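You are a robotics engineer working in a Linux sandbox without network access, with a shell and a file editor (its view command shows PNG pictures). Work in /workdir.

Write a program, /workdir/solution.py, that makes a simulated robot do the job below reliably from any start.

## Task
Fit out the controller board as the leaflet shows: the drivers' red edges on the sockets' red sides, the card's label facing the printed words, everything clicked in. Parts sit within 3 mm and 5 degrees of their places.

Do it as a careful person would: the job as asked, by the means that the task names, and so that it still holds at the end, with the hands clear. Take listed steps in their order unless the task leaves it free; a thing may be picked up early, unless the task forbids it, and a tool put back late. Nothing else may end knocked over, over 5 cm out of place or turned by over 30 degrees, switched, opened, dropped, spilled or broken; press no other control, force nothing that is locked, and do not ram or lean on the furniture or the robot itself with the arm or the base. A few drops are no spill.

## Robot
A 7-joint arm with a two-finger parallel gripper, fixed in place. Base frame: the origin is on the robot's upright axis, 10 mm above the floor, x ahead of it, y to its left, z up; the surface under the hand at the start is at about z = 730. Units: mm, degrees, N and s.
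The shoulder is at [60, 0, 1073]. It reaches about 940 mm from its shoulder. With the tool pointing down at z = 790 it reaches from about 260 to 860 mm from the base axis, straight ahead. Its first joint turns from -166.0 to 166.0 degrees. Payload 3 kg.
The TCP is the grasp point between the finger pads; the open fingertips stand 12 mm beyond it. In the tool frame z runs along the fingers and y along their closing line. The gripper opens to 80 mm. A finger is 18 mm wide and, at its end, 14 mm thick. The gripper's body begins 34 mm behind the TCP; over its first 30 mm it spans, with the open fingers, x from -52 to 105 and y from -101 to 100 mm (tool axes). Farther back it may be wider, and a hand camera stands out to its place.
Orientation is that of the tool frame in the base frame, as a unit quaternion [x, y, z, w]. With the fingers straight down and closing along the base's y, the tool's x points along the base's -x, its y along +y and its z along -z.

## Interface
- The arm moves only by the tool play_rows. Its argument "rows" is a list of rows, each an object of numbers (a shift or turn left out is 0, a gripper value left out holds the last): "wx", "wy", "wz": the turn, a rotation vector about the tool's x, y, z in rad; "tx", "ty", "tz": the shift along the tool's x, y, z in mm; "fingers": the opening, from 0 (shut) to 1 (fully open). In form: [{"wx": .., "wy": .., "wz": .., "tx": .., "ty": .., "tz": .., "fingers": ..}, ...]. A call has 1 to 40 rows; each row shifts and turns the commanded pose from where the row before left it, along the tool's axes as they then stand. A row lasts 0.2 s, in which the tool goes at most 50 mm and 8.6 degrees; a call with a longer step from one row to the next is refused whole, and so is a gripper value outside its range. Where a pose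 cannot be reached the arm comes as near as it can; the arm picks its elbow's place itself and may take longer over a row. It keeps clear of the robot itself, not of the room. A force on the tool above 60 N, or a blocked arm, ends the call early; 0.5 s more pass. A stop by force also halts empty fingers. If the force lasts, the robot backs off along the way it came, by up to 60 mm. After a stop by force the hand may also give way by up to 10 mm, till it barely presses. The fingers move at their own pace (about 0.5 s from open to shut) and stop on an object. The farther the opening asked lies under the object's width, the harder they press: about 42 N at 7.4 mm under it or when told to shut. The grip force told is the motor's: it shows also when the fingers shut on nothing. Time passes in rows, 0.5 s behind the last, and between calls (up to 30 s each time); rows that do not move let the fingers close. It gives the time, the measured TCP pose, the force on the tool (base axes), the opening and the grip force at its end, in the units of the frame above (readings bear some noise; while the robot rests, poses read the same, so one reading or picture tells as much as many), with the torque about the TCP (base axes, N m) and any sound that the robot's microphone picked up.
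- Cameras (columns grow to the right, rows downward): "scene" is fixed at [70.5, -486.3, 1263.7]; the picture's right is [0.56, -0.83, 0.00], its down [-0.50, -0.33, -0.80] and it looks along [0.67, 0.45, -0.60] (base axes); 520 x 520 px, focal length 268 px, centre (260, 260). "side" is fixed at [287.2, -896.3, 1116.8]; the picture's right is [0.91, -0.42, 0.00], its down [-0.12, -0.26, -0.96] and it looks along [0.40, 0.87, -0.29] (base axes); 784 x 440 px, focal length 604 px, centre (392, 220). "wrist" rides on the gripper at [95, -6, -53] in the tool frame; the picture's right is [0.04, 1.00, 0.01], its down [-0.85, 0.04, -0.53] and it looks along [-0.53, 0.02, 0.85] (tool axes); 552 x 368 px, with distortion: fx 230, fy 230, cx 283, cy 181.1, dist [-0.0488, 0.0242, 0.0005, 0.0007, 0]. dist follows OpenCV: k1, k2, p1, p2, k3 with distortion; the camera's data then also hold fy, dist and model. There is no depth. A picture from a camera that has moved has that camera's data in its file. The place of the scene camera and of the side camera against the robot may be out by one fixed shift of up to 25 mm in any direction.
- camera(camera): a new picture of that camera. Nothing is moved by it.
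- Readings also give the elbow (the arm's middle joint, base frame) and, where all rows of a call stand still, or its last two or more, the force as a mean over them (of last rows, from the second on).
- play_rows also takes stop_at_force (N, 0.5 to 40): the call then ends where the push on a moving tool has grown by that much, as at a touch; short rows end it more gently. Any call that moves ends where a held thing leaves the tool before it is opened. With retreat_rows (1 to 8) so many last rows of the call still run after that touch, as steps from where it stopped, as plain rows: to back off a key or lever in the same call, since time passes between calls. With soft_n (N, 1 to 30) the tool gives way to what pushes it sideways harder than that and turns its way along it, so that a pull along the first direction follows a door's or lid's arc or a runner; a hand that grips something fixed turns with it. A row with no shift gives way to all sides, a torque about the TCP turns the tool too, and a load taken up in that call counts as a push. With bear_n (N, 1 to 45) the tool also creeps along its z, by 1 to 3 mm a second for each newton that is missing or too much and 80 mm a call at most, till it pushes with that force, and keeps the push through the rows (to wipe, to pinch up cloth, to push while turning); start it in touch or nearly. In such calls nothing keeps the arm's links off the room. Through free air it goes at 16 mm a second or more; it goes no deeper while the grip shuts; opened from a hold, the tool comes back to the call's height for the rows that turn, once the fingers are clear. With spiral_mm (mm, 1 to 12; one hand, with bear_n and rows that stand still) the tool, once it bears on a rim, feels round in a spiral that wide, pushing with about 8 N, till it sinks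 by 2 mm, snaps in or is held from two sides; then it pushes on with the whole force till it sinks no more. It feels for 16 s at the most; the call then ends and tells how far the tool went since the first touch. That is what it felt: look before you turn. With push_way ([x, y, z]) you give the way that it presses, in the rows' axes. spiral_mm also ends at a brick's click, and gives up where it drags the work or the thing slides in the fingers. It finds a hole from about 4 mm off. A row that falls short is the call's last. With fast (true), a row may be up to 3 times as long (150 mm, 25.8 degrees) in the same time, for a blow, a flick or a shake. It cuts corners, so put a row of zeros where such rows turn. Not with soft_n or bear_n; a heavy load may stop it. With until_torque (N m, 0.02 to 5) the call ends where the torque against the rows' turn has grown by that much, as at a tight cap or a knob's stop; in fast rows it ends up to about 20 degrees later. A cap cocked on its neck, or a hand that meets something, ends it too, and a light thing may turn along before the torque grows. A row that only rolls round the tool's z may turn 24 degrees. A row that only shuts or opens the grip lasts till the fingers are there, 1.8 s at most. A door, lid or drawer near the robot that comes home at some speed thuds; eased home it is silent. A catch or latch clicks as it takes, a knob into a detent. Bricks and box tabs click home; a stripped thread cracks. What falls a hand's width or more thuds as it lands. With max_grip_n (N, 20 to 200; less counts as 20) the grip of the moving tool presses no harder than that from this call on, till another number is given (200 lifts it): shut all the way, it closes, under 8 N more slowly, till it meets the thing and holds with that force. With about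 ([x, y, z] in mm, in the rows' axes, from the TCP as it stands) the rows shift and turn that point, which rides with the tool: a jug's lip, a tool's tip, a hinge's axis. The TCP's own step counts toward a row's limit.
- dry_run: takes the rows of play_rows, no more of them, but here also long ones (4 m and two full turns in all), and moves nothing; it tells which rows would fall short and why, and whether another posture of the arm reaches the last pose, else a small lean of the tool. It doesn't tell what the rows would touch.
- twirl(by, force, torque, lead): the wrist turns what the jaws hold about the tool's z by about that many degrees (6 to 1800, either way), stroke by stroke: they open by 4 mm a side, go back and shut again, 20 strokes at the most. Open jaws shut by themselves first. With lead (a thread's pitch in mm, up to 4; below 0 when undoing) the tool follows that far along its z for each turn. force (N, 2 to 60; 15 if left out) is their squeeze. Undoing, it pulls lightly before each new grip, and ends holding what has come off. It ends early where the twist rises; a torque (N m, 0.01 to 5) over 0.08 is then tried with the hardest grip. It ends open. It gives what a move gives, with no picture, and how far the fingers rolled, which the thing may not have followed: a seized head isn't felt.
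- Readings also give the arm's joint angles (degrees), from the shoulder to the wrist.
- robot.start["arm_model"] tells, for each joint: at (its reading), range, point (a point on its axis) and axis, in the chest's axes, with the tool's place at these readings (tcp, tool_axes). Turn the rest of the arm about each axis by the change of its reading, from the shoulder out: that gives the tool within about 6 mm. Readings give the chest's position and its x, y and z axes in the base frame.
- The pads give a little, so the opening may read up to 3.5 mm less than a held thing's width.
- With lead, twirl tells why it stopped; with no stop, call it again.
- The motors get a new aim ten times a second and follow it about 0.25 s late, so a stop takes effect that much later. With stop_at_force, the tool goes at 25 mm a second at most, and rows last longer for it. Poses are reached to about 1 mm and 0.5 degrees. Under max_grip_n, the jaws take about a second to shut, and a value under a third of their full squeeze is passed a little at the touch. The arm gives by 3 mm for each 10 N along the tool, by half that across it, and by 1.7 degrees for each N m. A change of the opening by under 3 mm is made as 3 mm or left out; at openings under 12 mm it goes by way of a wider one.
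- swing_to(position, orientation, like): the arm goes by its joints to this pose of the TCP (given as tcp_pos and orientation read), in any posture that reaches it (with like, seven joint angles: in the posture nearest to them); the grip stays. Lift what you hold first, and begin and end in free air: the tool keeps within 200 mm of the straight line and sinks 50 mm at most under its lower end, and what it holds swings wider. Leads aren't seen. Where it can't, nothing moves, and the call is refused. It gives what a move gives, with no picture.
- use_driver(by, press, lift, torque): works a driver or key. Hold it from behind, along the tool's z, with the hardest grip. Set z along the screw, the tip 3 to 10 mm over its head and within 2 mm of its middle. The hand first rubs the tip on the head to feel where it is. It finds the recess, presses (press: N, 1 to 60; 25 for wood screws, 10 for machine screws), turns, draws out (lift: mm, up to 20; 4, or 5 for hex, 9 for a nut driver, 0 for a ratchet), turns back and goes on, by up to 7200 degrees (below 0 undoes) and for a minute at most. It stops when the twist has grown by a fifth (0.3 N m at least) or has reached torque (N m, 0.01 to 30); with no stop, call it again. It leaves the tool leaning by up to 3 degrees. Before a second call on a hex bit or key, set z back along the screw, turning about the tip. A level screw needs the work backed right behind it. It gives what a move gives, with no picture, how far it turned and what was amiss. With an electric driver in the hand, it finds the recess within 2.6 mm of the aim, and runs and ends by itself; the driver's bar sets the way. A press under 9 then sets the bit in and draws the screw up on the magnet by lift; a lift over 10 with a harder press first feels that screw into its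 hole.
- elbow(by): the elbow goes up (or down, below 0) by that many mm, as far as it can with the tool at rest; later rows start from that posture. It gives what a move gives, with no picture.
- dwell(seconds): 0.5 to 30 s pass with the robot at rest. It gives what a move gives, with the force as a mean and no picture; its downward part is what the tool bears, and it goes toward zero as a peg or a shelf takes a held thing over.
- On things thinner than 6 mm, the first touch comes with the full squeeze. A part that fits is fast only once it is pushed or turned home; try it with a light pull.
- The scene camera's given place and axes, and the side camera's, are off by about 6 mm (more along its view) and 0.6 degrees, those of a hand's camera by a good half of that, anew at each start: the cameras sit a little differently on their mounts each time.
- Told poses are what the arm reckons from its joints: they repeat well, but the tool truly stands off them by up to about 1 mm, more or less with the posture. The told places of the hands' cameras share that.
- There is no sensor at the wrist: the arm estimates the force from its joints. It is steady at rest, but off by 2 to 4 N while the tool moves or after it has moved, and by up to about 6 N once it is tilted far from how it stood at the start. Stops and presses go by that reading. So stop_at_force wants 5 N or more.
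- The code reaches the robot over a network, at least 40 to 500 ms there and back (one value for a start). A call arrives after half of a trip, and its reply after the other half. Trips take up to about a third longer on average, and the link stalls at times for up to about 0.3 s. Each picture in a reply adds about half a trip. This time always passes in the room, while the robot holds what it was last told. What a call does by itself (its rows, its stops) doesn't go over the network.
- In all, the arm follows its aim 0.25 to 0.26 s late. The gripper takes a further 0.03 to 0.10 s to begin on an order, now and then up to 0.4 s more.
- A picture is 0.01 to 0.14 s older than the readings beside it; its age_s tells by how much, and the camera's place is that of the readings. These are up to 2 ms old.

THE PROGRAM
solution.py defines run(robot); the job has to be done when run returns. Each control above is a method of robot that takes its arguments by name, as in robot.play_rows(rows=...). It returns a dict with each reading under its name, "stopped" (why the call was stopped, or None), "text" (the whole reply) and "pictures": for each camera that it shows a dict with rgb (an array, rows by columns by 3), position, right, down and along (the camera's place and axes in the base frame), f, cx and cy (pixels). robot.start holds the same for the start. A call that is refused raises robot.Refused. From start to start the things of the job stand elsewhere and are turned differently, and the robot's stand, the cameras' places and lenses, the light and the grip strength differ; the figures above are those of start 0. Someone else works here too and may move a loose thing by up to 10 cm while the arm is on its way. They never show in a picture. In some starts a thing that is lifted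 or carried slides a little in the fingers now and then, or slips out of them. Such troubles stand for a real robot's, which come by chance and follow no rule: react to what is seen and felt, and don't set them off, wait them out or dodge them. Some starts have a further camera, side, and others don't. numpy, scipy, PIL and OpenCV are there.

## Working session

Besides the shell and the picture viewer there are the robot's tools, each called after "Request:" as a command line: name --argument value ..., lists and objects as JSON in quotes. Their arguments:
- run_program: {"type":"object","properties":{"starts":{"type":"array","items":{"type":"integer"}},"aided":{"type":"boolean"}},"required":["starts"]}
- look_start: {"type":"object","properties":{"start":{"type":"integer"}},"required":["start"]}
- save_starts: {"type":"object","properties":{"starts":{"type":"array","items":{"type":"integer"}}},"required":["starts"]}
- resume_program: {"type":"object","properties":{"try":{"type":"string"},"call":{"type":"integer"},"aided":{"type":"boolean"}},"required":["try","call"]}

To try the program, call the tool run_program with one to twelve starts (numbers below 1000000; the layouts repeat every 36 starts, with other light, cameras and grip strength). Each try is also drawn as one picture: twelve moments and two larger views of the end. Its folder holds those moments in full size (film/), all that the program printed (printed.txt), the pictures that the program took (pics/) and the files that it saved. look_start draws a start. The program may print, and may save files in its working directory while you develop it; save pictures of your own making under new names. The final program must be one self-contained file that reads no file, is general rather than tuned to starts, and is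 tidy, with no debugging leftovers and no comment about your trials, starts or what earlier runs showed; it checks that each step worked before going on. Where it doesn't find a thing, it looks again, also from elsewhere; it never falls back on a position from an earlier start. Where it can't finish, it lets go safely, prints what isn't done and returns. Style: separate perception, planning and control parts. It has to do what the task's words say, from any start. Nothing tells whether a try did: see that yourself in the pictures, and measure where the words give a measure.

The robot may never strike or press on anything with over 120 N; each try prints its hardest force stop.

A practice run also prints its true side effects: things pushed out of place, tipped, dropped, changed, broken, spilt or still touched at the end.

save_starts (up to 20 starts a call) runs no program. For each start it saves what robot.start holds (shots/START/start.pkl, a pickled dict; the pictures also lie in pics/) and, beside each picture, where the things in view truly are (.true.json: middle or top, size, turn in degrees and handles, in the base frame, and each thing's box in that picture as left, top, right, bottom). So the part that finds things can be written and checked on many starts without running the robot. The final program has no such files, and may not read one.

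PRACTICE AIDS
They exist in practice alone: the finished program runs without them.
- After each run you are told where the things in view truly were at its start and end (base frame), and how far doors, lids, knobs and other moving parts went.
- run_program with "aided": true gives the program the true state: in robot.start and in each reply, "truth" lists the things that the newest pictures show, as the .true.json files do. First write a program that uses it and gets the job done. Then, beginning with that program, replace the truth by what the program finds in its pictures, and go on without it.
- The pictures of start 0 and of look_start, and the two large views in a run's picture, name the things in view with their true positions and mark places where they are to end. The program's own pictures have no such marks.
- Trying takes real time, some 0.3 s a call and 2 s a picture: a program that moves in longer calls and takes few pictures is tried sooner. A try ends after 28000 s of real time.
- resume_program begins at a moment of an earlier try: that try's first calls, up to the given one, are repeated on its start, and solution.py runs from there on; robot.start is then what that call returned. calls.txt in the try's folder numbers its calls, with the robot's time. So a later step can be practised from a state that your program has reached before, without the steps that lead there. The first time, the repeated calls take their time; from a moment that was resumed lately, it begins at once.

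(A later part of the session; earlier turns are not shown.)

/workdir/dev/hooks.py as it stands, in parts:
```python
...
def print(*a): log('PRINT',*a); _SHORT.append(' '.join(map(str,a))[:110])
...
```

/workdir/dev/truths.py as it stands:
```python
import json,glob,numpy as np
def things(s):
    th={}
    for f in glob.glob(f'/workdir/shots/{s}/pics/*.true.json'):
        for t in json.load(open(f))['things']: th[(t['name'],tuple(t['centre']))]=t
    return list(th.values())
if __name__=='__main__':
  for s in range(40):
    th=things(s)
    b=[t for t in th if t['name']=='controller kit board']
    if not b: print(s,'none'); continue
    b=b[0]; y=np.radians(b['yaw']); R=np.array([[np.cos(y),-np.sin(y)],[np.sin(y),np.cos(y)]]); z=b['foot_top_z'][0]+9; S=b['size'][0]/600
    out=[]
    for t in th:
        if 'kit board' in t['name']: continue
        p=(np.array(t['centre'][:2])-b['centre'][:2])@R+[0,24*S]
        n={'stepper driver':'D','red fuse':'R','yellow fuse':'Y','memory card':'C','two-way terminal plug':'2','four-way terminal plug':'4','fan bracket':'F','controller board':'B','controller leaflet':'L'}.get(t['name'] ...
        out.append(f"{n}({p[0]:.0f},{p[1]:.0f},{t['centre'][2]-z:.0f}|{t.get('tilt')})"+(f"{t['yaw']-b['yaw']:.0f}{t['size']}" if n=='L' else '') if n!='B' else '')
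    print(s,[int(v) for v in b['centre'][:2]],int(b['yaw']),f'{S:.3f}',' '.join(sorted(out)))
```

```bash
cd /workdir/dev; ./py - <<'EOF'
from truths import *
for s in (0,36,2,38,3,39):
    print(s,sorted([(t['name'][:6],[int(v) for v in t['centre']],int(t['yaw'])) for t in things(s) if any(k in t['name'] for k in('fuse','kit','card'))]))
EOF
./py truths.py | grep -v none | sed 's/L([^]]*\]//' | cut -c1-230 | head -22
```

```text
0 [('contro', [644, -113, 740], -84), ('memory', [618, -364, 755], -97), ('red fu', [697, -383, 742], -145), ('yellow', [576, -366, 742], 138)]
36 [('memory', [618, -364, 755], -97), ('red fu', [698, -384, 742], -145), ('yellow', [576, -365, 742], 138)]
2 [('contro', [594, 392, 754], -40), ('memory', [734, 200, 768], 157), ('red fu', [838, 222, 747], -51), ('yellow', [776, 210, 755], -149)]
38 [('memory', [734, 200, 768], 157), ('red fu', [838, 222, 747], -50), ('yellow', [776, 210, 755], -149)]
3 [('memory', [625, -511, 767], 85), ('red fu', [554, -468, 746], -153), ('yellow', [538, -188, 750], -101)]
39 [('memory', [626, -511, 767], 85), ('red fu', [554, -468, 746], -153), ('yellow', [522, -182, 746], -120)]
0 [644, -113] -84 0.993  2(136,82,7|90) 4(145,-84,7|90) C(247,-28,16|0) D(-145,-73,8|104) D(-190,-11,8|104) D(-288,-49,8|104) D(-40,97,8|104) D(17,93,8|104) F(-214,92,14|6) R(274,48,3|88) Y(245,-70,3|88)
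2 [594, 392] -40 0.950  2(144,90,5|90) 4(251,99,5|90) C(231,-34,14|0) D(-122,141,2|0) D(-203,-54,6|104) D(-254,-73,6|104) D(-273,-12,6|104) D(-65,120,6|104) F(-189,81,15|0) R(296,49,-7|88) Y(256,0,1|88) yellow towel(-493,79,15|Non
4 [536, 447] -47 0.955  2(239,43,6|90) 4(211,107,6|90) C(245,-56,15|0) D(-114,3,6|104) D(-154,-66,6|104) D(-318,49,2|180) D(-86,-124,-2|104) D(17,116,6|104) F(-191,79,16|0) R(210,1,2|88) Y(148,-78,2|88)
7 [603, 394] -44 0.955  2(47,101,6|90) 4(217,-11,6|90) C(231,-49,15|0) D(-135,26,7|104) D(-195,26,7|104) D(-225,-52,7|104) D(-240,159,1|104) D(-298,-7,1|104) F(-191,81,16|0) R(204,-72,2|88) Y(268,3,2|88)
9 [607, 280] -85 0.973  2(169,84,6|90) 4(220,78,6|90) C(264,-65,15|0) D(-163,35,7|104) D(-203,143,-2|104) D(-228,-60,7|104) D(-281,32,7|104) D(-288,-25,7|104) F(-195,82,16|0)  R(201,-89,-2|119) Y(-54,-97,-7|88)
10 [606, -14] -87 0.977  2(190,50,6|90) 4(129,-18,6|90) C(247,-66,15|0) D(-135,-18,7|104) D(-156,180,2|180) D(-248,145,0|104) D(-8,124,7|104) D(111,-103,2|180) F(-195,83,16|0) R(260,34,2|88) Y(250,99,2|88)
14 [683, 97] -90 0.925  2(-165,-12,6|90) 4(181,-78,6|90) C(258,-52,14|0) D(-120,-8,6|104) D(-156,-97,0|104) D(-195,-112,-2|104) D(-22,114,6|104) D(-290,25,2|180) F(-185,77,15|0) R(241,105,2|88) Y(-79,-92,-7|88)
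16 [614, -259] -92 0.952  2(-6,106,5|90) 4(216,99,5|90) C(248,-68,15|0) D(-133,42,6|104) D(-201,133,2|147) D(-216,-90,3|67) D(-233,-8,6|104) D(-334,-10,-3|104) F(-203,86,15|0) R(302,9,-7|88) Y(258,82,1|88) yellow towel(-493,80,16|
17 [645, -144] -86 0.970  2(112,145,-3|90) 4(143,-78,6|90) C(231,-44,15|0) D(-169,-103,-2|104) D(-246,-105,0|104) D(-324,-15,-2|104) D(160,85,6|104) D(48,89,6|104) F(-195,80,16|0) R(238,-73,2|88) Y(283,4,2|88)
21 [574, -393] -97 0.942  2(-10,91,6|90) 4(220,56,6|90) C(249,-66,15|0) D(-129,-124,-2|104) D(-157,-31,6|104) D(-266,-6,6|104) D(-96,158,-2|104) D(159,1,8|107) F(-188,78,16|0) R(261,63,2|88) Y(204,-94,-7|88)
24 [622, 370] -42 0.998  2(-4,91,7|90) 4(196,-13,7|90) C(265,-60,16|0) D(-182,148,1|107) D(-208,-17,7|104) D(-276,27,7|104) D(-318,16,3|0) D(89,101,7|104) F(-199,83,17|0) R(-78,-96,-2|87) Y(140,-68,2|88)
25 [605, 353] -41 0.972  2(86,83,7|90) 4(235,74,7|90) C(266,-48,16|0) D(-136,182,3|180) D(-216,-100,-2|104) D(-26,104,7|104) D(-273,28,7|104) D(148,-75,7|104) F(-204,73,17|0) R(250,12,2|88) Y(270,43,2|88)
26 [609, 335] -46 0.997  2(68,101,6|90) 4(276,91,6|90) C(264,-57,16|0) D(-126,-119,-2|104) D(-209,-10,11|0) D(-258,-2,7|104) D(-309,60,1|109) D(15,120,7|104) F(-196,73,17|0) R(205,-18,2|88) Y(190,-69,2|88)
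27 [609, -325] -88 0.977  2(122,75,6|90) 4(287,15,6|90) C(237,-51,15|0) D(-139,15,11|0) D(-152,-99,0|104) D(-204,10,9|75) D(-285,-18,6|104) D(-291,18,6|104) F(-211,71,16|0) R(247,75,2|88) Y(223,-71,2|88) yellow towel(-494,78,16|No
30 [698, 240] -46 0.962  2(50,92,6|90) 4(252,23,6|90) C(233,-53,16|0) D(-132,32,7|104) D(-242,-56,10|83) D(-247,19,7|104) D(-249,145,1|119) D(37,123,7|104) F(-192,82,17|0) R(230,79,2|88) Y(-130,-3,2|88)
31 [607, -131] -83 0.960  2(149,89,6|90) 4(133,-58,6|90) C(264,-48,15|0) D(-185,154,2|180) D(-216,-79,7|104) D(-244,-10,7|104) D(-297,68,2|180) D(-7,93,7|104) F(-211,69,16|0) R(195,-69,2|88) Y(-121,-74,2|88)
32 [571, 383] -46 0.935  2(120,73,6|90) 4(180,-99,-3|90) C(261,-53,15|0) D(-103,142,-2|104) D(-248,17,6|104) D(-305,4,-2|104) D(-63,-121,-2|104) D(60,89,6|104) F(-187,79,16|0) R(126,-53,2|88) Y(254,1,2|88)
33 [597, -264] -87 0.938  2(224,114,5|90) 4(125,-59,5|90) C(256,-64,14|0) D(-170,172,-3|104) D(-179,-91,0|104) D(-309,-11,1|180) D(-7,118,6|104) D(-86,-89,1|180) F(-201,95,15|0) R(233,-86,-3|118) Y(245,44,1|88)
34 [587, -228] -93 0.927  2(-130,33,5|90) 4(308,92,-3|90) C(248,-62,14|0) D(-242,-94,0|104) D(-249,13,6|104) D(-324,28,2|180) D(-87,133,1|68) D(121,161,-2|104) F(-176,88,15|0) R(269,39,1|88) Y(-39,-96,-7|88)
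35 [575, -282] -96 0.925  2(-106,146,-2|90) 4(231,57,6|90) C(250,-31,15|0) D(-148,-8,6|104) D(-155,143,2|180) D(-205,-64,6|104) D(-264,41,6|104) D(162,-8,6|104) F(-185,78,16|0) R(224,108,2|88) Y(229,-1,2|88)
37 [673, 291] -46 0.962  2(187,103,6|90) 4(255,5,6|90) C(255,-64,15|0) D(-122,146,-2|104) D(-206,-53,6|104) D(-312,-28,-2|104) D(-327,17,-2|104) D(128,71,6|104) F(-204,70,15|1) R(223,-53,2|88) Y(179,-6,2|88)
```

```bash
cd /workdir && wc -l src/*.py dev/*.py && cat src/00_head.py src/10_drawings.py
```

```text
   140 src/00_head.py
   218 src/10_drawings.py
   267 src/20_views.py
   264 src/30_parts.py
   154 src/35_world.py
    82 src/40_arm_model.py
   303 src/50_plan.py
    99 src/60_arm.py
   365 src/70_job.py
    65 dev/base0.py
    42 dev/base1.py
    52 dev/collect.py
     8 dev/ed.py
    49 dev/ev.py
     7 dev/exp2.py
   191 dev/exp_mech.py
    40 dev/fit_board.py
    37 dev/fit_parts.py
    43 dev/fit_parts2.py
    81 dev/geo.py
    92 dev/hooks.py
    18 dev/lib.py
    18 dev/mkworlds.py
    22 dev/mont.py
     8 dev/t1.py
    32 dev/t_fit.py
    29 dev/t_plan.py
    27 dev/t_survey.py
     8 dev/tl.py
    19 dev/truths.py
  2780 total
"""Fit out the printer controller board: five drivers, two fuses, the card, two plugs, the fan.

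The file has five parts: geometry, the kit's drawings, perception, planning and control.
Lengths are mm, angles degrees; poses are 4 x 4 matrices in the base frame unless named otherwise.
"""
import collections
import contextlib
import copy
import functools
import itertools

import cv2
import numpy as np
from scipy import ndimage
from scipy.spatial import ConvexHull, cKDTree
from scipy.spatial.transform import Rotation

# ======================================================================================
# Geometry
# ======================================================================================

EX, EY, EZ = np.eye(3)


def unit(v):
    v = np.asarray(v, float)
    return v / np.maximum(np.linalg.norm(v, axis=-1, keepdims=True), 1e-12)


def pose(rot=None, at=(0, 0, 0)):
    T = np.eye(4)
    if rot is not None:
        T[:3, :3] = rot
    T[:3, 3] = at
    return T


def shift(*at):
    return pose(at=at if len(at) == 3 else at[0])


def turn(axis, degrees):
    return pose(cv2.Rodrigues(unit(axis) * np.radians(degrees))[0])


HALF_TURN = turn(EZ, 180)


def twist(step):
    """The pose of a small step: three shifts and a rotation vector (rad)."""
    return pose(cv2.Rodrigues(np.array(step[3:6], float))[0], step[:3])


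def inverse(T):
    return pose(T[:3, :3].T, -T[:3, :3].T @ T[:3, 3])


def apply(T, points):
    return np.asarray(points, float) @ T[:3, :3].T + T[:3, 3]


def rotvec(rot):
    return Rotation.from_matrix(rot[:3, :3]).as_rotvec()


def gap(A, B):
    """Distance and angle between two poses."""
    cos = (np.trace(A[:3, :3].T @ B[:3, :3]) - 1) / 2
    return np.linalg.norm(A[:3, 3] - B[:3, 3]), np.degrees(np.arccos(np.clip(cos, -1, 1)))


def angle(a, b):
    return np.degrees(np.arccos(np.clip(unit(a) @ unit(b), -1, 1)))


def heading(v):
    return np.degrees(np.arctan2(v[1], v[0]))


def wrap(degrees):
    return (degrees + 180) % 360 - 180


def box(size, z, x=0.0, y=0.0):
    """An axis-parallel box as [low corner, high corner], from its footprint and its z range."""
    return np.array([[x - size[0] / 2, y - size[1] / 2, z[0]], [x + size[0] / 2, y + size[1] / 2, z[1]]], float)


def corners(b):
    return np.asarray(b)[..., list(itertools.product((0, 1), repeat=3)), [0, 1, 2]]


def blocked(origins, ways, boxes, shrink=0.08):
    """Which rays run into one of the boxes."""
    origins, ways = np.moveaxis(np.float32(origins), -1, 0), np.moveaxis(np.float32(ways), -1, 0)
    slopes = 1 / np.where(np.abs(ways) < 1e-9, np.float32(1e-9), ways)
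    hit = np.zeros(np.broadcast_shapes(origins.shape[1:], ways.shape[1:]), bool)
    for low, high in np.float32(boxes) + np.float32([[shrink], [-shrink]]):
        enter, leave = 0, np.inf
        for k in range(3):
            a, b = (low[k] - origins[k]) * slopes[k], (high[k] - origins[k]) * slopes[k]
            enter, leave = np.maximum(enter, np.minimum(a, b)), np.minimum(leave, np.maximum(a, b))
        hit |= leave > enter
    return hit


def hidden(points, eye, things, shrink=0.08):
    """Which points are hidden from an eye by things, each given as its pose and its boxes."""
    hit = np.zeros(len(points), bool)
    for T, boxes in things:
        local, seer = (apply(np.linalg.inv(T), p) for p in (points, eye))
        hit |= blocked(local, seer - local, boxes, shrink)
    return hit


def box_distance(points, boxes):
    """Signed distance of each point to the nearest of the boxes."""
    boxes = np.asarray(boxes)
    d = np.abs(points[..., None, :] - boxes.mean(1)) - (boxes[:, 1] - boxes[:, 0]) / 2
    return (np.linalg.norm(np.maximum(d, 0), axis=-1) + np.minimum(d.max(-1), 0)).min(-1)


def loop(points):
    points = np.asarray(points, float)
    return list(zip(points, np.roll(points, -1, 0)))


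def rim(size, z, x=0.0, y=0.0):
    return loop([(x + a * size[0] / 2, y + b * size[1] / 2, z) for a, b in ((-1, -1), (1, -1), (1, 1), (-1, 1))])


def circle(radius, z, x=0.0, y=0.0, sides=12):
    a = np.arange(sides) * 2 * np.pi / sides
    radius = radius / np.cos(np.pi / sides)
    return loop(np.c_[x + radius * np.cos(a), y + radius * np.sin(a), np.full(sides, z)])


def box_lines(b):
    return [(p, q) for p, q in itertools.combinations(corners(b), 2) if np.sum(p != q) == 1]



# ======================================================================================
# The kit's drawings, at nominal size; the true scale is measured.
# Kit frame: origin on the wood under the controller's middle, y away from the printed words.
# Part frames: z up and axes as the kit's when the part is seated.
# ======================================================================================

COLOURS = {
    "wood": (205, 163, 115), "table": (150, 150, 150), "mat": (55, 105, 72), "pcb": (22, 85, 42),
    "grey": (95, 95, 100), "black": (35, 35, 37), "steel": (170, 170, 170), "white": (215, 215, 210),
    "red": (185, 38, 42), "orange": (225, 110, 30), "yellow": (215, 170, 35), "gold": (190, 150, 65),
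    "blue": (25, 85, 175), "navy": (25, 42, 100), "teal": (35, 150, 145), "label": (190, 190, 190),
}

DRIVER_SOCKETS = [(x, 24) for x in (-48, -24, 0, 24, 48)]
FUSE_STANDS = [(150, -41, 7.9), (205, -41, 7.9)]
CARD_STAND = (262, -41, 0)


def draw_kit():
    """Blocks (material, box) and further lines of the wooden board with its holders."""
    blocks = [("wood", box((598, 219), (-9, 0), 0, 24))]
    blocks += [("grey", box((214, 130), (0, 4.9)))]
    blocks += [("grey", box((9.5, 23.8), (0, 7.7), x, y))
               for x, y in ((-250, -41), (-200, -41), (-150, -41), (-225, 14), (-165, 14))]
    blocks += [("grey", box((7.9, 39.8), (0, 9.7), x, 84)) for x in (-250, -150)]
    holders = [((24, 10), (16.8, 2.2), z, x, y) for x, y, z in FUSE_STANDS]
    holders += [((32, 10), (26.2, 3.1), 9.8, *CARD_STAND[:2]),
                ((21.3, 14.3), (16.5, 9.5), 4.8, 160, 17), ((36.3, 14.3), (31.5, 9.5), 4.8, 230, 17)]
    blocks += [("grey", box(size, (0, z), x, y)) for size, _, z, x, y in holders]
    return blocks, [line for _, slot, z, x, y in holders for line in rim(slot, z, x, y)]


def draw_controller():
    blocks = [("pcb", box((179.8, 99.8), (4.9, 9.4))),
              ("black", box((13.8, 13.8), (9.4, 11), -18, -6)), ("black", box((7.6, 7.6), (9.4, 11), 22, -6))]
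    lines = []
    for x, y in DRIVER_SOCKETS:
        for side, material in ((-1, "red"), (1, "black")):
            blocks.append((material, box((9.9, 24.2), (9.4, 18), x + side * 4.95, y)))
            lines += rim((2.7, 20.6), 18, x + side * 6.35, y)
        blocks.append((None, box((6, 6), (9.4, 18), x, 43)))
    for material, size, slot, z, x in (("black", (24, 11), (16.1, 2.2), 18.4, -68),
                                       ("black", (24, 11), (16.1, 2.2), 18.4, -36),
                                       ("steel", (30.2, 8.3), (26.1, 4.2), 22.5, 0),
                                       ("orange", (19.2, 12.3), (14.2, 7.3), 18.4, 32),
                                       ("orange", (34.2, 12.3), (29.2, 7.3), 18.4, 66)):
        blocks.append((material, box(size, (9.4, z), x, -28)))
        lines += rim(slot, z, x, -28)
    for side in (-1, 1):
        blocks += [(None, box((11, 11), (9.4, 39.5), side * 74, 24)), (None, box((5, 5), (39.5, 47), side * 74, 24)),
                   (None, box((2, 116), (4.9, 14), side * 99))]
    return blocks, lines


def draw_driver():
    blocks = [("white", box((15.2, 20.3), (0, 1.6))), ("blue", box((9, 14), (1.6, 14.5))),
              ("red", box((2.2, 20.4), (0, 1.7), -6.6)), ("black", box((7, 7), (-1, 0)))]
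    for x, material in ((-6.35, "red"), (6.35, "black")):
        blocks += [(material, box((2.5, 20.3), (-2.5, 0), x)), ("gold", box((0.7, 18.4), (-8.5, -2.5), x))]
    return blocks, []


def draw_fuse(colour):
    blocks = [(colour, box((17.8, 4.2), (0, 10.3))), (colour, box((19, 5), (10.3, 12.3)))]
    return blocks + [("steel", box((5.2, 0.8), (-6.4, 0), x)) for x in (-4.6, 4.6)], []


def draw_card():
    return [("navy", box((24, 2.1), (0, 32))), ("label", box((20, 0.1), (13.6, 30), 0, -1.1)),
            ("gold", box((19, 0.1), (0.5, 7), 0, 1.1))], []


def draw_plug(ways):
    blocks = [("orange", box((7.5 * ways, 12.6), (0, 13.8))), ("orange", box((7.5 * ways - 1, 6.9), (-8, 0)))]
    for x in 7.5 * (np.arange(ways) - (ways - 1) / 2):
        blocks += [("grey", box((4.4, 0.1), (2.9, 7.9), x, y)) for y in (-6.35, 6.35)]
        blocks += [("steel", box((4, 4), (13.8, 13.9), x))]
    return blocks, []


def draw_fan():
    blocks = [("black", box((40, 40), (0, 10))), ("steel", box((14, 14), (10, 10.1))), ("teal", box((112, 44), (-4, 0)))]
    blocks += [("teal", box((6.5, 41 - 6 * i), (-4, 0), side * (59.25 + 6.5 * i))) for side in (-1, 1) for i in range(4)]
    half = np.array([(82, -10), (82, 10), (56, 22), (-56, 22)])
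    lines = [line for z in (-4, 0) for line in loop([(x, y, z) for x, y in (*half, *-half)])]
    return blocks, lines + box_lines(blocks[0][1]) + circle(3, 0, -74) + circle(3, 0, 74) + circle(7.8, 10.1, sides=24)


LEAFLET_SLOPE = 62
LEAFLET_PICTURES = [(-152, 195, 85, 40), (-50, 195, 85, 45), (50, 198, 100, 80), (150, 198, 100, 80),
                    (-150, 65, 100, 90), (-48, 65, 85, 60), (52, 78, 85, 52), (151, 70, 88, 52)]


def draw_leaflet():
    """The leaflet on its stand as a flight of steps; the origin is the middle of its front foot."""
    slope = np.tan(np.radians(LEAFLET_SLOPE))
    return [(None, np.array([[-215, z / slope - 4, z], [215, 200, z + 15]])) for z in range(0, 270, 15)], rim((420, 193), 0, 0, 96)


def face_grid(b, step, with_rims):
    """Points, normals and areas on the six faces of a box."""
    counts = np.maximum(np.ceil((b[1] - b[0]) / step), 1).astype(int)
    cell = (b[1] - b[0]) / counts
    ticks = [b[0, k] + cell[k] * (np.arange(n + 1) if with_rims else np.arange(n) + 0.5) for k, n in enumerate(counts)]
    for k, side in itertools.product(range(3), range(2)):
        points = np.stack(np.meshgrid(*[[b[side, k]] if j == k else ticks[j] for j in range(3)]), -1).reshape(-1, 3)
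        yield points, np.eye(3)[k] * (2 * side - 1), cell.prod() / cell[k]


def box_points(boxes, step):
    return np.unique(np.vstack([points for b in boxes for points, _, _ in face_grid(b, step, True)]).round(3), axis=0)


def sphere_points(count):
    z, a = 1 - (2 * np.arange(count) + 1) / count, np.arange(count) * np.pi * (3 - np.sqrt(5))
    return np.c_[np.sqrt(1 - z * z) * np.cos(a), np.sqrt(1 - z * z) * np.sin(a), z]


class Skin:
    """Small patches that cover a shape, each with its material and the sides from which it shows."""
    SIDES = sphere_points(400)

    def __init__(self, shape, step):
        patches = [(*point, *normal * area, k) for k, b in enumerate(shape.boxes)
                   for points, normal, area in face_grid(b, step, False) for point in points if area > 0.15 * step]
        patches = np.array(patches)
        points, normals = patches[:, :3], unit(patches[:, 3:6])
        shows = ~blocked(points + 0.02 * normals, self.SIDES[:, None], shape.boxes, 0.0)
        keep = (shows & (self.SIDES @ normals.T > 0.2)).mean(0) > 0.03
        self.points, self.areas = np.float32(points[keep]), np.float32(patches[keep, 3:6])
        self.shows = (shows | (self.SIDES @ normals.T < 0))[:, keep]
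        self.materials = sorted(set(shape.materials))
        self.material = np.array([self.materials.index(shape.materials[int(k)]) for k in patches[keep, 6]])


class Shape:
    """A drawing at its true scale, as boxes and as points on its edges."""

    def __init__(self, drawing, scale, edge_step=1.0, block_edges=True):
        blocks, lines = drawing
        self.materials = [material for material, _ in blocks]
        self.boxes = np.array([b for _, b in blocks]) * scale
        self.corners = np.vstack([corners(b) for b in self.boxes])
        self.middle = (self.corners.min(0) + self.corners.max(0)) / 2
        self.radius = np.linalg.norm(self.corners - self.middle, axis=1).max()
        if block_edges:
            lines = lines + [line for material, b in blocks if material not in (None, "gold") for line in box_lines(b)]
        edges = []
        for a, b in lines:
            length = np.linalg.norm(b - a)
            count = max(1, int((length - 1.5) / edge_step)) if length > 0.9 else 0
            edges += [(*scale * (a + (b - a) * (i + 1) / (count + 1)), *unit(b - a)) for i in range(count)]
        edges = np.unique(np.round(edges, 3).reshape(-1, 6), axis=0)
        self.edge_points, self.edge_ways = edges[:, :3], edges[:, 3:]

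    def skin(self):
        return Skin(self, max(2.0, self.radius / 14))

    def rests(self):
        """Outward normals of the faces on which the shape can lie."""
        solid = self.boxes[np.ptp(self.boxes, axis=1).min(1) > 0.2]
        hull, faces = ConvexHull(corners(solid).reshape(-1, 3)).equations, []
        centre = np.average(self.boxes.mean(1), 0, np.prod(self.boxes[:, 1] - self.boxes[:, 0], 1))
        for plane in hull:
            foot = centre - plane[:3] * (plane[:3] @ centre + plane[3])
            if (hull[:, :3] @ foot + hull[:, 3]).max() < 0.15 and all(angle(plane[:3], face) > 1 for face in faces):
                faces.append(plane[:3])
        return faces


class Thing:
    def __init__(self, shape, at=None):
        self.shape, self.pose = shape, at

    @property
    def middle(self):
        return apply(self.pose, self.shape.middle)

    def boxes_near(self, point, radius):
        local = apply(inverse(self.pose), point)
        boxes = self.shape.boxes
        return boxes[np.linalg.norm(local - np.clip(local, boxes[:, 0], boxes[:, 1]), axis=1) < radius]


class Part(Thing):
    """A loose part, with the ways round in which it fits. Its pose is None while it is held or has not been found."""

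    def __init__(self, kind, colour, shape):
        super().__init__(shape)
        self.kind, self.colour = kind, colour
        self.ways = (np.eye(4), HALF_TURN) if kind in ("fuse", "plug", "fan") else (np.eye(4),)
        self.resting = self.seated = False


class Seat:
    """A place on the controller for parts of one shape; they enter it depth mm above home."""

    def __init__(self, name, shape, home, depth):
        self.name, self.shape, self.home, self.depth = name, shape, home, depth
        self.part = None


def list_kit(scale):
    """The parts and their seats in the leaflet's order."""
    driver = Shape(draw_driver(), scale)
    rows = [(f"driver {i + 1}", "driver", "blue", driver, (*at, 20.5), 6) for i, at in enumerate(DRIVER_SOCKETS)]
    rows += [("the red fuse", "fuse", "red", Shape(draw_fuse("red"), scale), (-68, -28, 18.4), 6.4),
             ("the yellow fuse", "fuse", "yellow", Shape(draw_fuse("yellow"), scale), (-36, -28, 18.4), 6.4),
             ("the card", "card", "navy", Shape(draw_card(), scale), (0, -28, 9.5), 13),
             ("the two-way plug", "plug", "orange", Shape(draw_plug(2), scale), (32, -28, 18.4), 8),
             ("the four-way plug", "plug", "orange", Shape(draw_plug(4), scale), (66, -28, 18.4), 8),
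             ("the fan", "fan", "teal", Shape(draw_fan(), scale, 2.5, block_edges=False), (0, 24, 43.5), 7.5)]
    return ([Part(kind, colour, shape) for _, kind, colour, shape, _, _ in rows],
            [Seat(name, shape, shift(scale * np.array(at)), scale * depth) for name, _, _, shape, at, depth in rows])
```

```bash
cd /workdir && cat src/20_views.py
```

```text
# ======================================================================================
# Perception: pictures, edge fits and the kit
# ======================================================================================

def finger_boxes(opening):
    """The two fingers in the tool frame."""
    steps = (((-4, 12), 0, 14.5), ((-10, -4), 6, 20), ((-16, -10), 9, 24), ((-34, -16), 10, 27))
    return np.array([box((18, far - near), z, 0, side * (opening + near + far) / 2)
                     for side in (-1, 1) for z, near, far in steps])


@functools.lru_cache(maxsize=8)
def pixel_rays(columns, rows, fx, fy, cx, cy, *dist):
    """Each pixel's line of sight in the camera's frame."""
    flat = np.float32(np.stack(np.meshgrid((np.arange(columns) - cx) / fx, (np.arange(rows) - cy) / fy), -1))
    if any(dist):
        flat = cv2.undistortPoints(flat.reshape(-1, 1, 2), np.eye(3), np.array(dist)).reshape(flat.shape)
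    return np.dstack([flat, np.ones_like(flat[..., 0])])


class View:
    """One picture with its camera; tool and opening are given for the wrist camera."""

    def __init__(self, picture, tool=None, opening=0.0, mount=np.eye(4)):
        self.rgb = cv2.GaussianBlur(np.asarray(picture["rgb"], np.float32), (0, 0), 0.6)
        self.size = np.array(self.rgb.shape[1::-1])
        axes = np.transpose([picture[name] for name in ("right", "down", "along")])
        self.told = pose(Rotation.from_matrix(axes).as_matrix(), picture["position"])
        self.focal = np.array([picture["f"], picture.get("fy", picture["f"])])
        self.centre = np.array([picture["cx"], picture["cy"]])
        self.dist = [float(k) for k in picture.get("dist", np.zeros(5))]
        self.rays = pixel_rays(*self.size, *self.focal, *self.centre, *self.dist)
        self.tool, self.opening = tool, opening
        self.set_mount(mount)

    def set_mount(self, mount):
        self.pose = self.told @ mount
        self.eye = self.pose[:3, 3]
        self.clear = np.ones(self.rgb.shape[:2], bool)
        if self.tool is not None:
            self.clear = ~self.cover(self.tool, finger_boxes(self.opening), 0.8)
        self.clear[[0, 1, -2, -1]] = self.clear[:, [0, 1, -2, -1]] = False

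    def in_tool_frame(self):
        view = copy.copy(self)
        view.pose = inverse(self.tool) @ self.pose
        view.eye = view.pose[:3, 3]
        return view

    def lens(self, q):
        """Pixels of points given in the camera's frame."""
        k1, k2, p1, p2, k3 = self.dist
        depth = np.maximum(q[..., 2], 1.0)
        x, y = q[..., 0] / depth, q[..., 1] / depth
        x, y = np.clip(x, -8, 8), np.clip(y, -8, 8)
        r = np.minimum(x * x + y * y, 3.5)
        bulge = 1 + r * (k1 + r * (k2 + r * k3))
        return np.stack([x * bulge + 2 * p1 * x * y + p2 * (r + 2 * x * x),
                         y * bulge + 2 * p2 * x * y + p1 * (r + 2 * y * y)], -1) * self.focal + self.centre

    def project(self, points):
        return self.lens(apply(inverse(self.pose), points))

    def pixel(self, uv):
        """Index (rows, columns) of the nearest pixels; points outside land on the picture's border."""
        uv = np.clip(np.rint(uv), 0, self.size - 1).astype(int)
        return uv[..., 1], uv[..., 0]

    def sees(self, points):
        return self.clear[self.pixel(self.project(points))]

    def cover(self, T, boxes, grow=0.0):
        """Mask of the pixels that the boxes cover."""
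        mask = np.zeros(self.rgb.shape[:2], bool)
        camera = inverse(T) @ self.pose
        q = apply(inverse(camera), corners(boxes + [[-grow], [grow]]))
        uv, ahead = self.lens(q), q[..., 2:] > 5
        spare = 1 + 0.04 * np.ptp(uv, axis=1).max(1, keepdims=True) + 1e5 * ~ahead.all(1)
        low, high = np.clip([uv.min(1) - spare, uv.max(1) + spare + 1], 0, self.size).astype(int)
        for i in np.flatnonzero((high > low).all(1) & ahead.any((1, 2))):
            window = np.s_[low[i, 1]:high[i, 1], low[i, 0]:high[i, 0]]
            mask[window] |= blocked(camera[:3, 3], cv2.transform(self.rays[window], camera[:3, :3]), boxes[[i]], -grow)
        return mask

    def cut_out(self, point, radius, cell):
        """The picture round a point, as a plain camera aimed at it would show it with cell mm to a pixel."""
        half, along = int(radius / cell), unit(point - self.eye)
        right = unit(np.cross(self.pose[:3, 1], along))
        down, focal = np.cross(along, right), round(np.linalg.norm(point - self.eye) / cell)
        u = np.arange(-half, half + 1)[:, None] / focal
        uv = self.project(self.eye + 100 * (along + u * right + u[:, None] * down))
        cut = View(dict(rgb=self.sample(uv), position=self.eye, right=right, down=down, along=along,
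                        f=focal, cx=half, cy=half))
        cut.clear &= self.clear[self.pixel(uv)]
        return cut

    def sample(self, uv, image=None, smooth=cv2.INTER_LINEAR):
        uv = uv.astype(np.float32)
        return cv2.remap(self.rgb if image is None else image, uv[..., 0], uv[..., 1], smooth,
                         borderMode=cv2.BORDER_REPLICATE)


class EdgeMatch:
    """Where the picture has an edge beside each visible edge point of a shape posed at T."""

    def __init__(self, view, shape, T, reach, others=()):
        self.view = view
        world = apply(T, shape.edge_points)
        uv = view.project(world)
        keep = np.flatnonzero(view.clear[view.pixel(uv)])
        keep = keep[~hidden(world[keep], view.eye, ((T, shape.boxes), *others))]
        self.points, uv = shape.edge_points[keep], uv[keep]
        along = unit(view.project(apply(T, self.points + 0.1 * shape.edge_ways[keep])) - uv)
        self.across = along[:, ::-1] * [1, -1]
        self.found, self.weight = uv, np.zeros(len(uv))
        if len(uv) > 2:
            offset, strength = self.search(uv, along, reach)
            self.found = uv + offset[:, None] * self.across
            self.weight = np.clip((strength - 1.5) / 8, 0, 1) * np.where(self.crowded(uv, along), 0.15, 1)

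    def search(self, uv, along, reach):
        steps = np.arange(-reach - 1, reach + 1.01, 0.5)
        line = uv[:, None] + steps[:, None] * self.across[:, None]
        profile = np.mean([self.view.sample(line + side * along[:, None], smooth=cv2.INTER_CUBIC)
                           for side in (-1, 0, 1)], 0)
        slope = np.linalg.norm(profile[:, 2:] - profile[:, :-2], axis=-1)
        a, b, c, steps = slope[:, :-2], slope[:, 1:-1], slope[:, 2:], steps[2:-2]
        peaks = np.where((b >= a) & (b > c), b * np.exp(-1.5 * (steps / reach) ** 2), 0)
        best = np.arange(len(uv)), peaks.argmax(1)
        a, b, c = a[best], b[best], c[best]
        fine = np.clip(0.25 * (a - c) / np.minimum(a - 2 * b + c, -1e-6), -0.5, 0.5)
        return steps[best[1]] + fine, np.where(peaks[best] > 0, b, 0)

    def crowded(self, uv, along):
        """Points with another, parallel edge too near to tell the two apart."""
        i, j = cKDTree(uv).query_pairs(3.2, output_type="ndarray").T
        apart = np.abs(((uv[i] - uv[j]) * self.across[i]).sum(1))
        near = (apart > 0.5) & (apart < 2.6) & (np.abs((along[i] * along[j]).sum(1)) > 0.95)
        return np.isin(np.arange(len(uv)), np.r_[i[near], j[near]])

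    def error(self, in_camera):
        return ((self.view.lens(apply(in_camera, self.points)) - self.found) * self.across).sum(1)

    def share(self, T, within=0.8):
        """The share of the edge points that have an edge right at them."""
        on_edge = (np.abs(self.error(inverse(self.view.pose) @ T)) < within) & (self.weight > 0.02)
        return on_edge.sum() / max(len(on_edge), 20)


def adjust(matches, placing, x, sigma, softness, rounds=1):
    """Robust least squares on edge matches. placing(x) gives each match's pose in its camera; x ~ 0 +- sigma."""
    def errors(values):
        return np.concatenate([match.error(T) for match, T in zip(matches, placing(values))])

    weight, prior = np.concatenate([match.weight for match in matches]), np.asarray(sigma, float) ** -2
    for _ in range(rounds):
        error, step = errors(x), np.zeros(len(x))
        slopes = np.transpose([(errors(x + 1e-5 * d) - error) / 1e-5 for d in np.eye(len(x))])
        for _ in range(6):
            w = weight / (1 + ((error + slopes @ step) / softness) ** 2)
            step = -np.linalg.solve(slopes.T @ (slopes * w[:, None]) + np.diag(prior), slopes.T @ (w * error) + prior * x)
        x = x + step
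    return x


def fit_edges(views, shape, T, reaches, sigma, axes=np.eye(3), others=()):
    """Refine a pose on the pictures' edges; sigma is the doubt in mm and degrees along and about the given axes."""
    pivot = pose(axes, apply(T, shape.middle))
    sigma = np.maximum(np.r_[sigma[:3], np.radians(sigma[3:])], 1e-5)
    x = np.zeros(6)

    def moved(values):
        return pivot @ twist(values) @ inverse(pivot) @ T

    for reach in reaches:
        matches = [EdgeMatch(view, shape, moved(x), reach, others) for view in views]
        x = adjust(matches, lambda values: [inverse(view.pose) @ moved(values) for view in views], x, sigma, 0.25 * reach)
    return moved(x), np.mean([match.share(moved(x)) for match in matches])


def hues(rgb):
    """Two hue channels and a weak brightness channel; a colour cast only adds a constant to them."""
    level = np.log(np.asarray(rgb, np.float32) + 8)
    return np.stack([level[..., 0] - level[..., 1], level[..., 1] - level[..., 2], 0.3 * level.mean(-1)], -1)


def floor_grid(half, cell):
    xs, ys = (cell * np.arange(-int(h / cell), int(h / cell) + 1) for h in half)
    return np.stack(np.broadcast_arrays(xs, ys[:, None], 0.0), -1)


def kit_from_above(half, cell):
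    grid = floor_grid(half, cell)[..., :2]
    image = np.full(grid.shape[:2] + (3,), COLOURS["table"], np.float32)
    for material, b in [("mat", box((440, 200), (0, 0), -70, -180))] + draw_kit()[0] + draw_controller()[0]:
        if material:
            image[((grid >= b[0, :2]) & (grid <= b[1, :2])).all(-1)] = COLOURS[material]
    return cv2.GaussianBlur(hues(image), (0, 0), 0.8)


def match_kit(view, guess, half, leeway, cell, yaws, scales):
    """Slide a drawing of the kit over the picture as seen from above. Gives likeness, pose and scale."""
    templates = [kit_from_above(half, cell / scale) for scale in scales]
    grid = floor_grid(np.add(half, leeway), cell)
    best = (-1.0, guess, 1.0)
    for yaw in yaws:
        frame = guess @ turn(EZ, yaw)
        uv = view.project(apply(frame, grid))
        image, seen = hues(view.sample(uv)), view.clear[view.pixel(uv)]
        if seen.sum() < 100:
            continue
        image[~seen] = np.median(image[seen], axis=0)
        image[::2, ::2] += 0.05
        for scale, template in zip(scales, templates):
            _, likeness, _, (u, v) = cv2.minMaxLoc(cv2.matchTemplate(image, template, cv2.TM_CCOEFF_NORMED))
            if likeness > best[0]:
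                best = (likeness, frame @ shift(grid[v + template.shape[0] // 2, u + template.shape[1] // 2]), scale)
    return best


def spot_kit(view, around):
    """The kit's rough pose from one far picture, with its likeness."""
    return match_kit(view, shift(around), (340, 160), 650, 6, np.arange(0, 360, 6), [0.97])[:2]


def spot_controller(view, guess, scale, leeway):
    """The controller's pose and apparent scale in one near picture, with the share of its edges found."""
    lift = shift(0, 0, 13)
    _, T, scale = match_kit(view, guess @ lift, (125, 78), leeway, 1.5, np.arange(-8, 9, 2) * leeway / 60,
                            scale * (1 + np.arange(-5, 6) * leeway / 2400))
    shape = Shape(draw_controller(), scale, 2.5)
    T, share = fit_edges([view], shape, T @ inverse(lift), (6, 4, 3, 2, 1.5), (8, 8, 15, 0.3, 0.3, 3))
    return share, T, scale


def meeting_point(origins, ways):
    flat = np.eye(3) - unit(ways)[:, :, None] * unit(ways)[:, None]
    return np.linalg.solve(flat.sum(0), np.einsum("nij,nj->i", flat, origins))


def calibrate(views, spots):
    """The controller's pose, the kit's scale and the wrist camera's true seat, from views all round."""
    nominal = Shape(draw_controller(), 1.0, 2.5)
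    eyes = np.array([view.eye for view in views])
    start = pose(turn(EZ, heading(spots[0][1][:3, 0]))[:3, :3],
                 meeting_point(eyes, [T[:3, 3] for _, T, _ in spots] - eyes))

    def scaled(T, scale):
        return T @ np.diag([scale, scale, scale, 1])

    def unpack(x):
        return start @ twist([*x[:3], 0, 0, x[3]]), 1 + x[4], twist(x[5:11])

    def placing(x):
        T, scale, mount = unpack(x)
        return [inverse(view.told @ mount @ twist(wobble)) @ scaled(T, scale)
                for view, wobble in zip(views, x[11:].reshape(-1, 6))]

    sigma = [30, 30, 30, 0.1, 0.2] + [3] * 3 + [0.007] * 3 + ([0.1] * 3 + [0.0004] * 3) * len(views)
    matches = [EdgeMatch(view, nominal, scaled(T, scale), 1.5) for view, (_, T, scale) in zip(views, spots)]
    x = adjust(matches, placing, np.zeros(len(sigma)), sigma, 30, rounds=2)
    for reach in (2, 1.5):
        matches = [EdgeMatch(view, nominal, view.pose @ T, reach) for view, T in zip(views, placing(x))]
        x = adjust(matches, placing, x, sigma, 0.25 * reach)
    return unpack(x)
```

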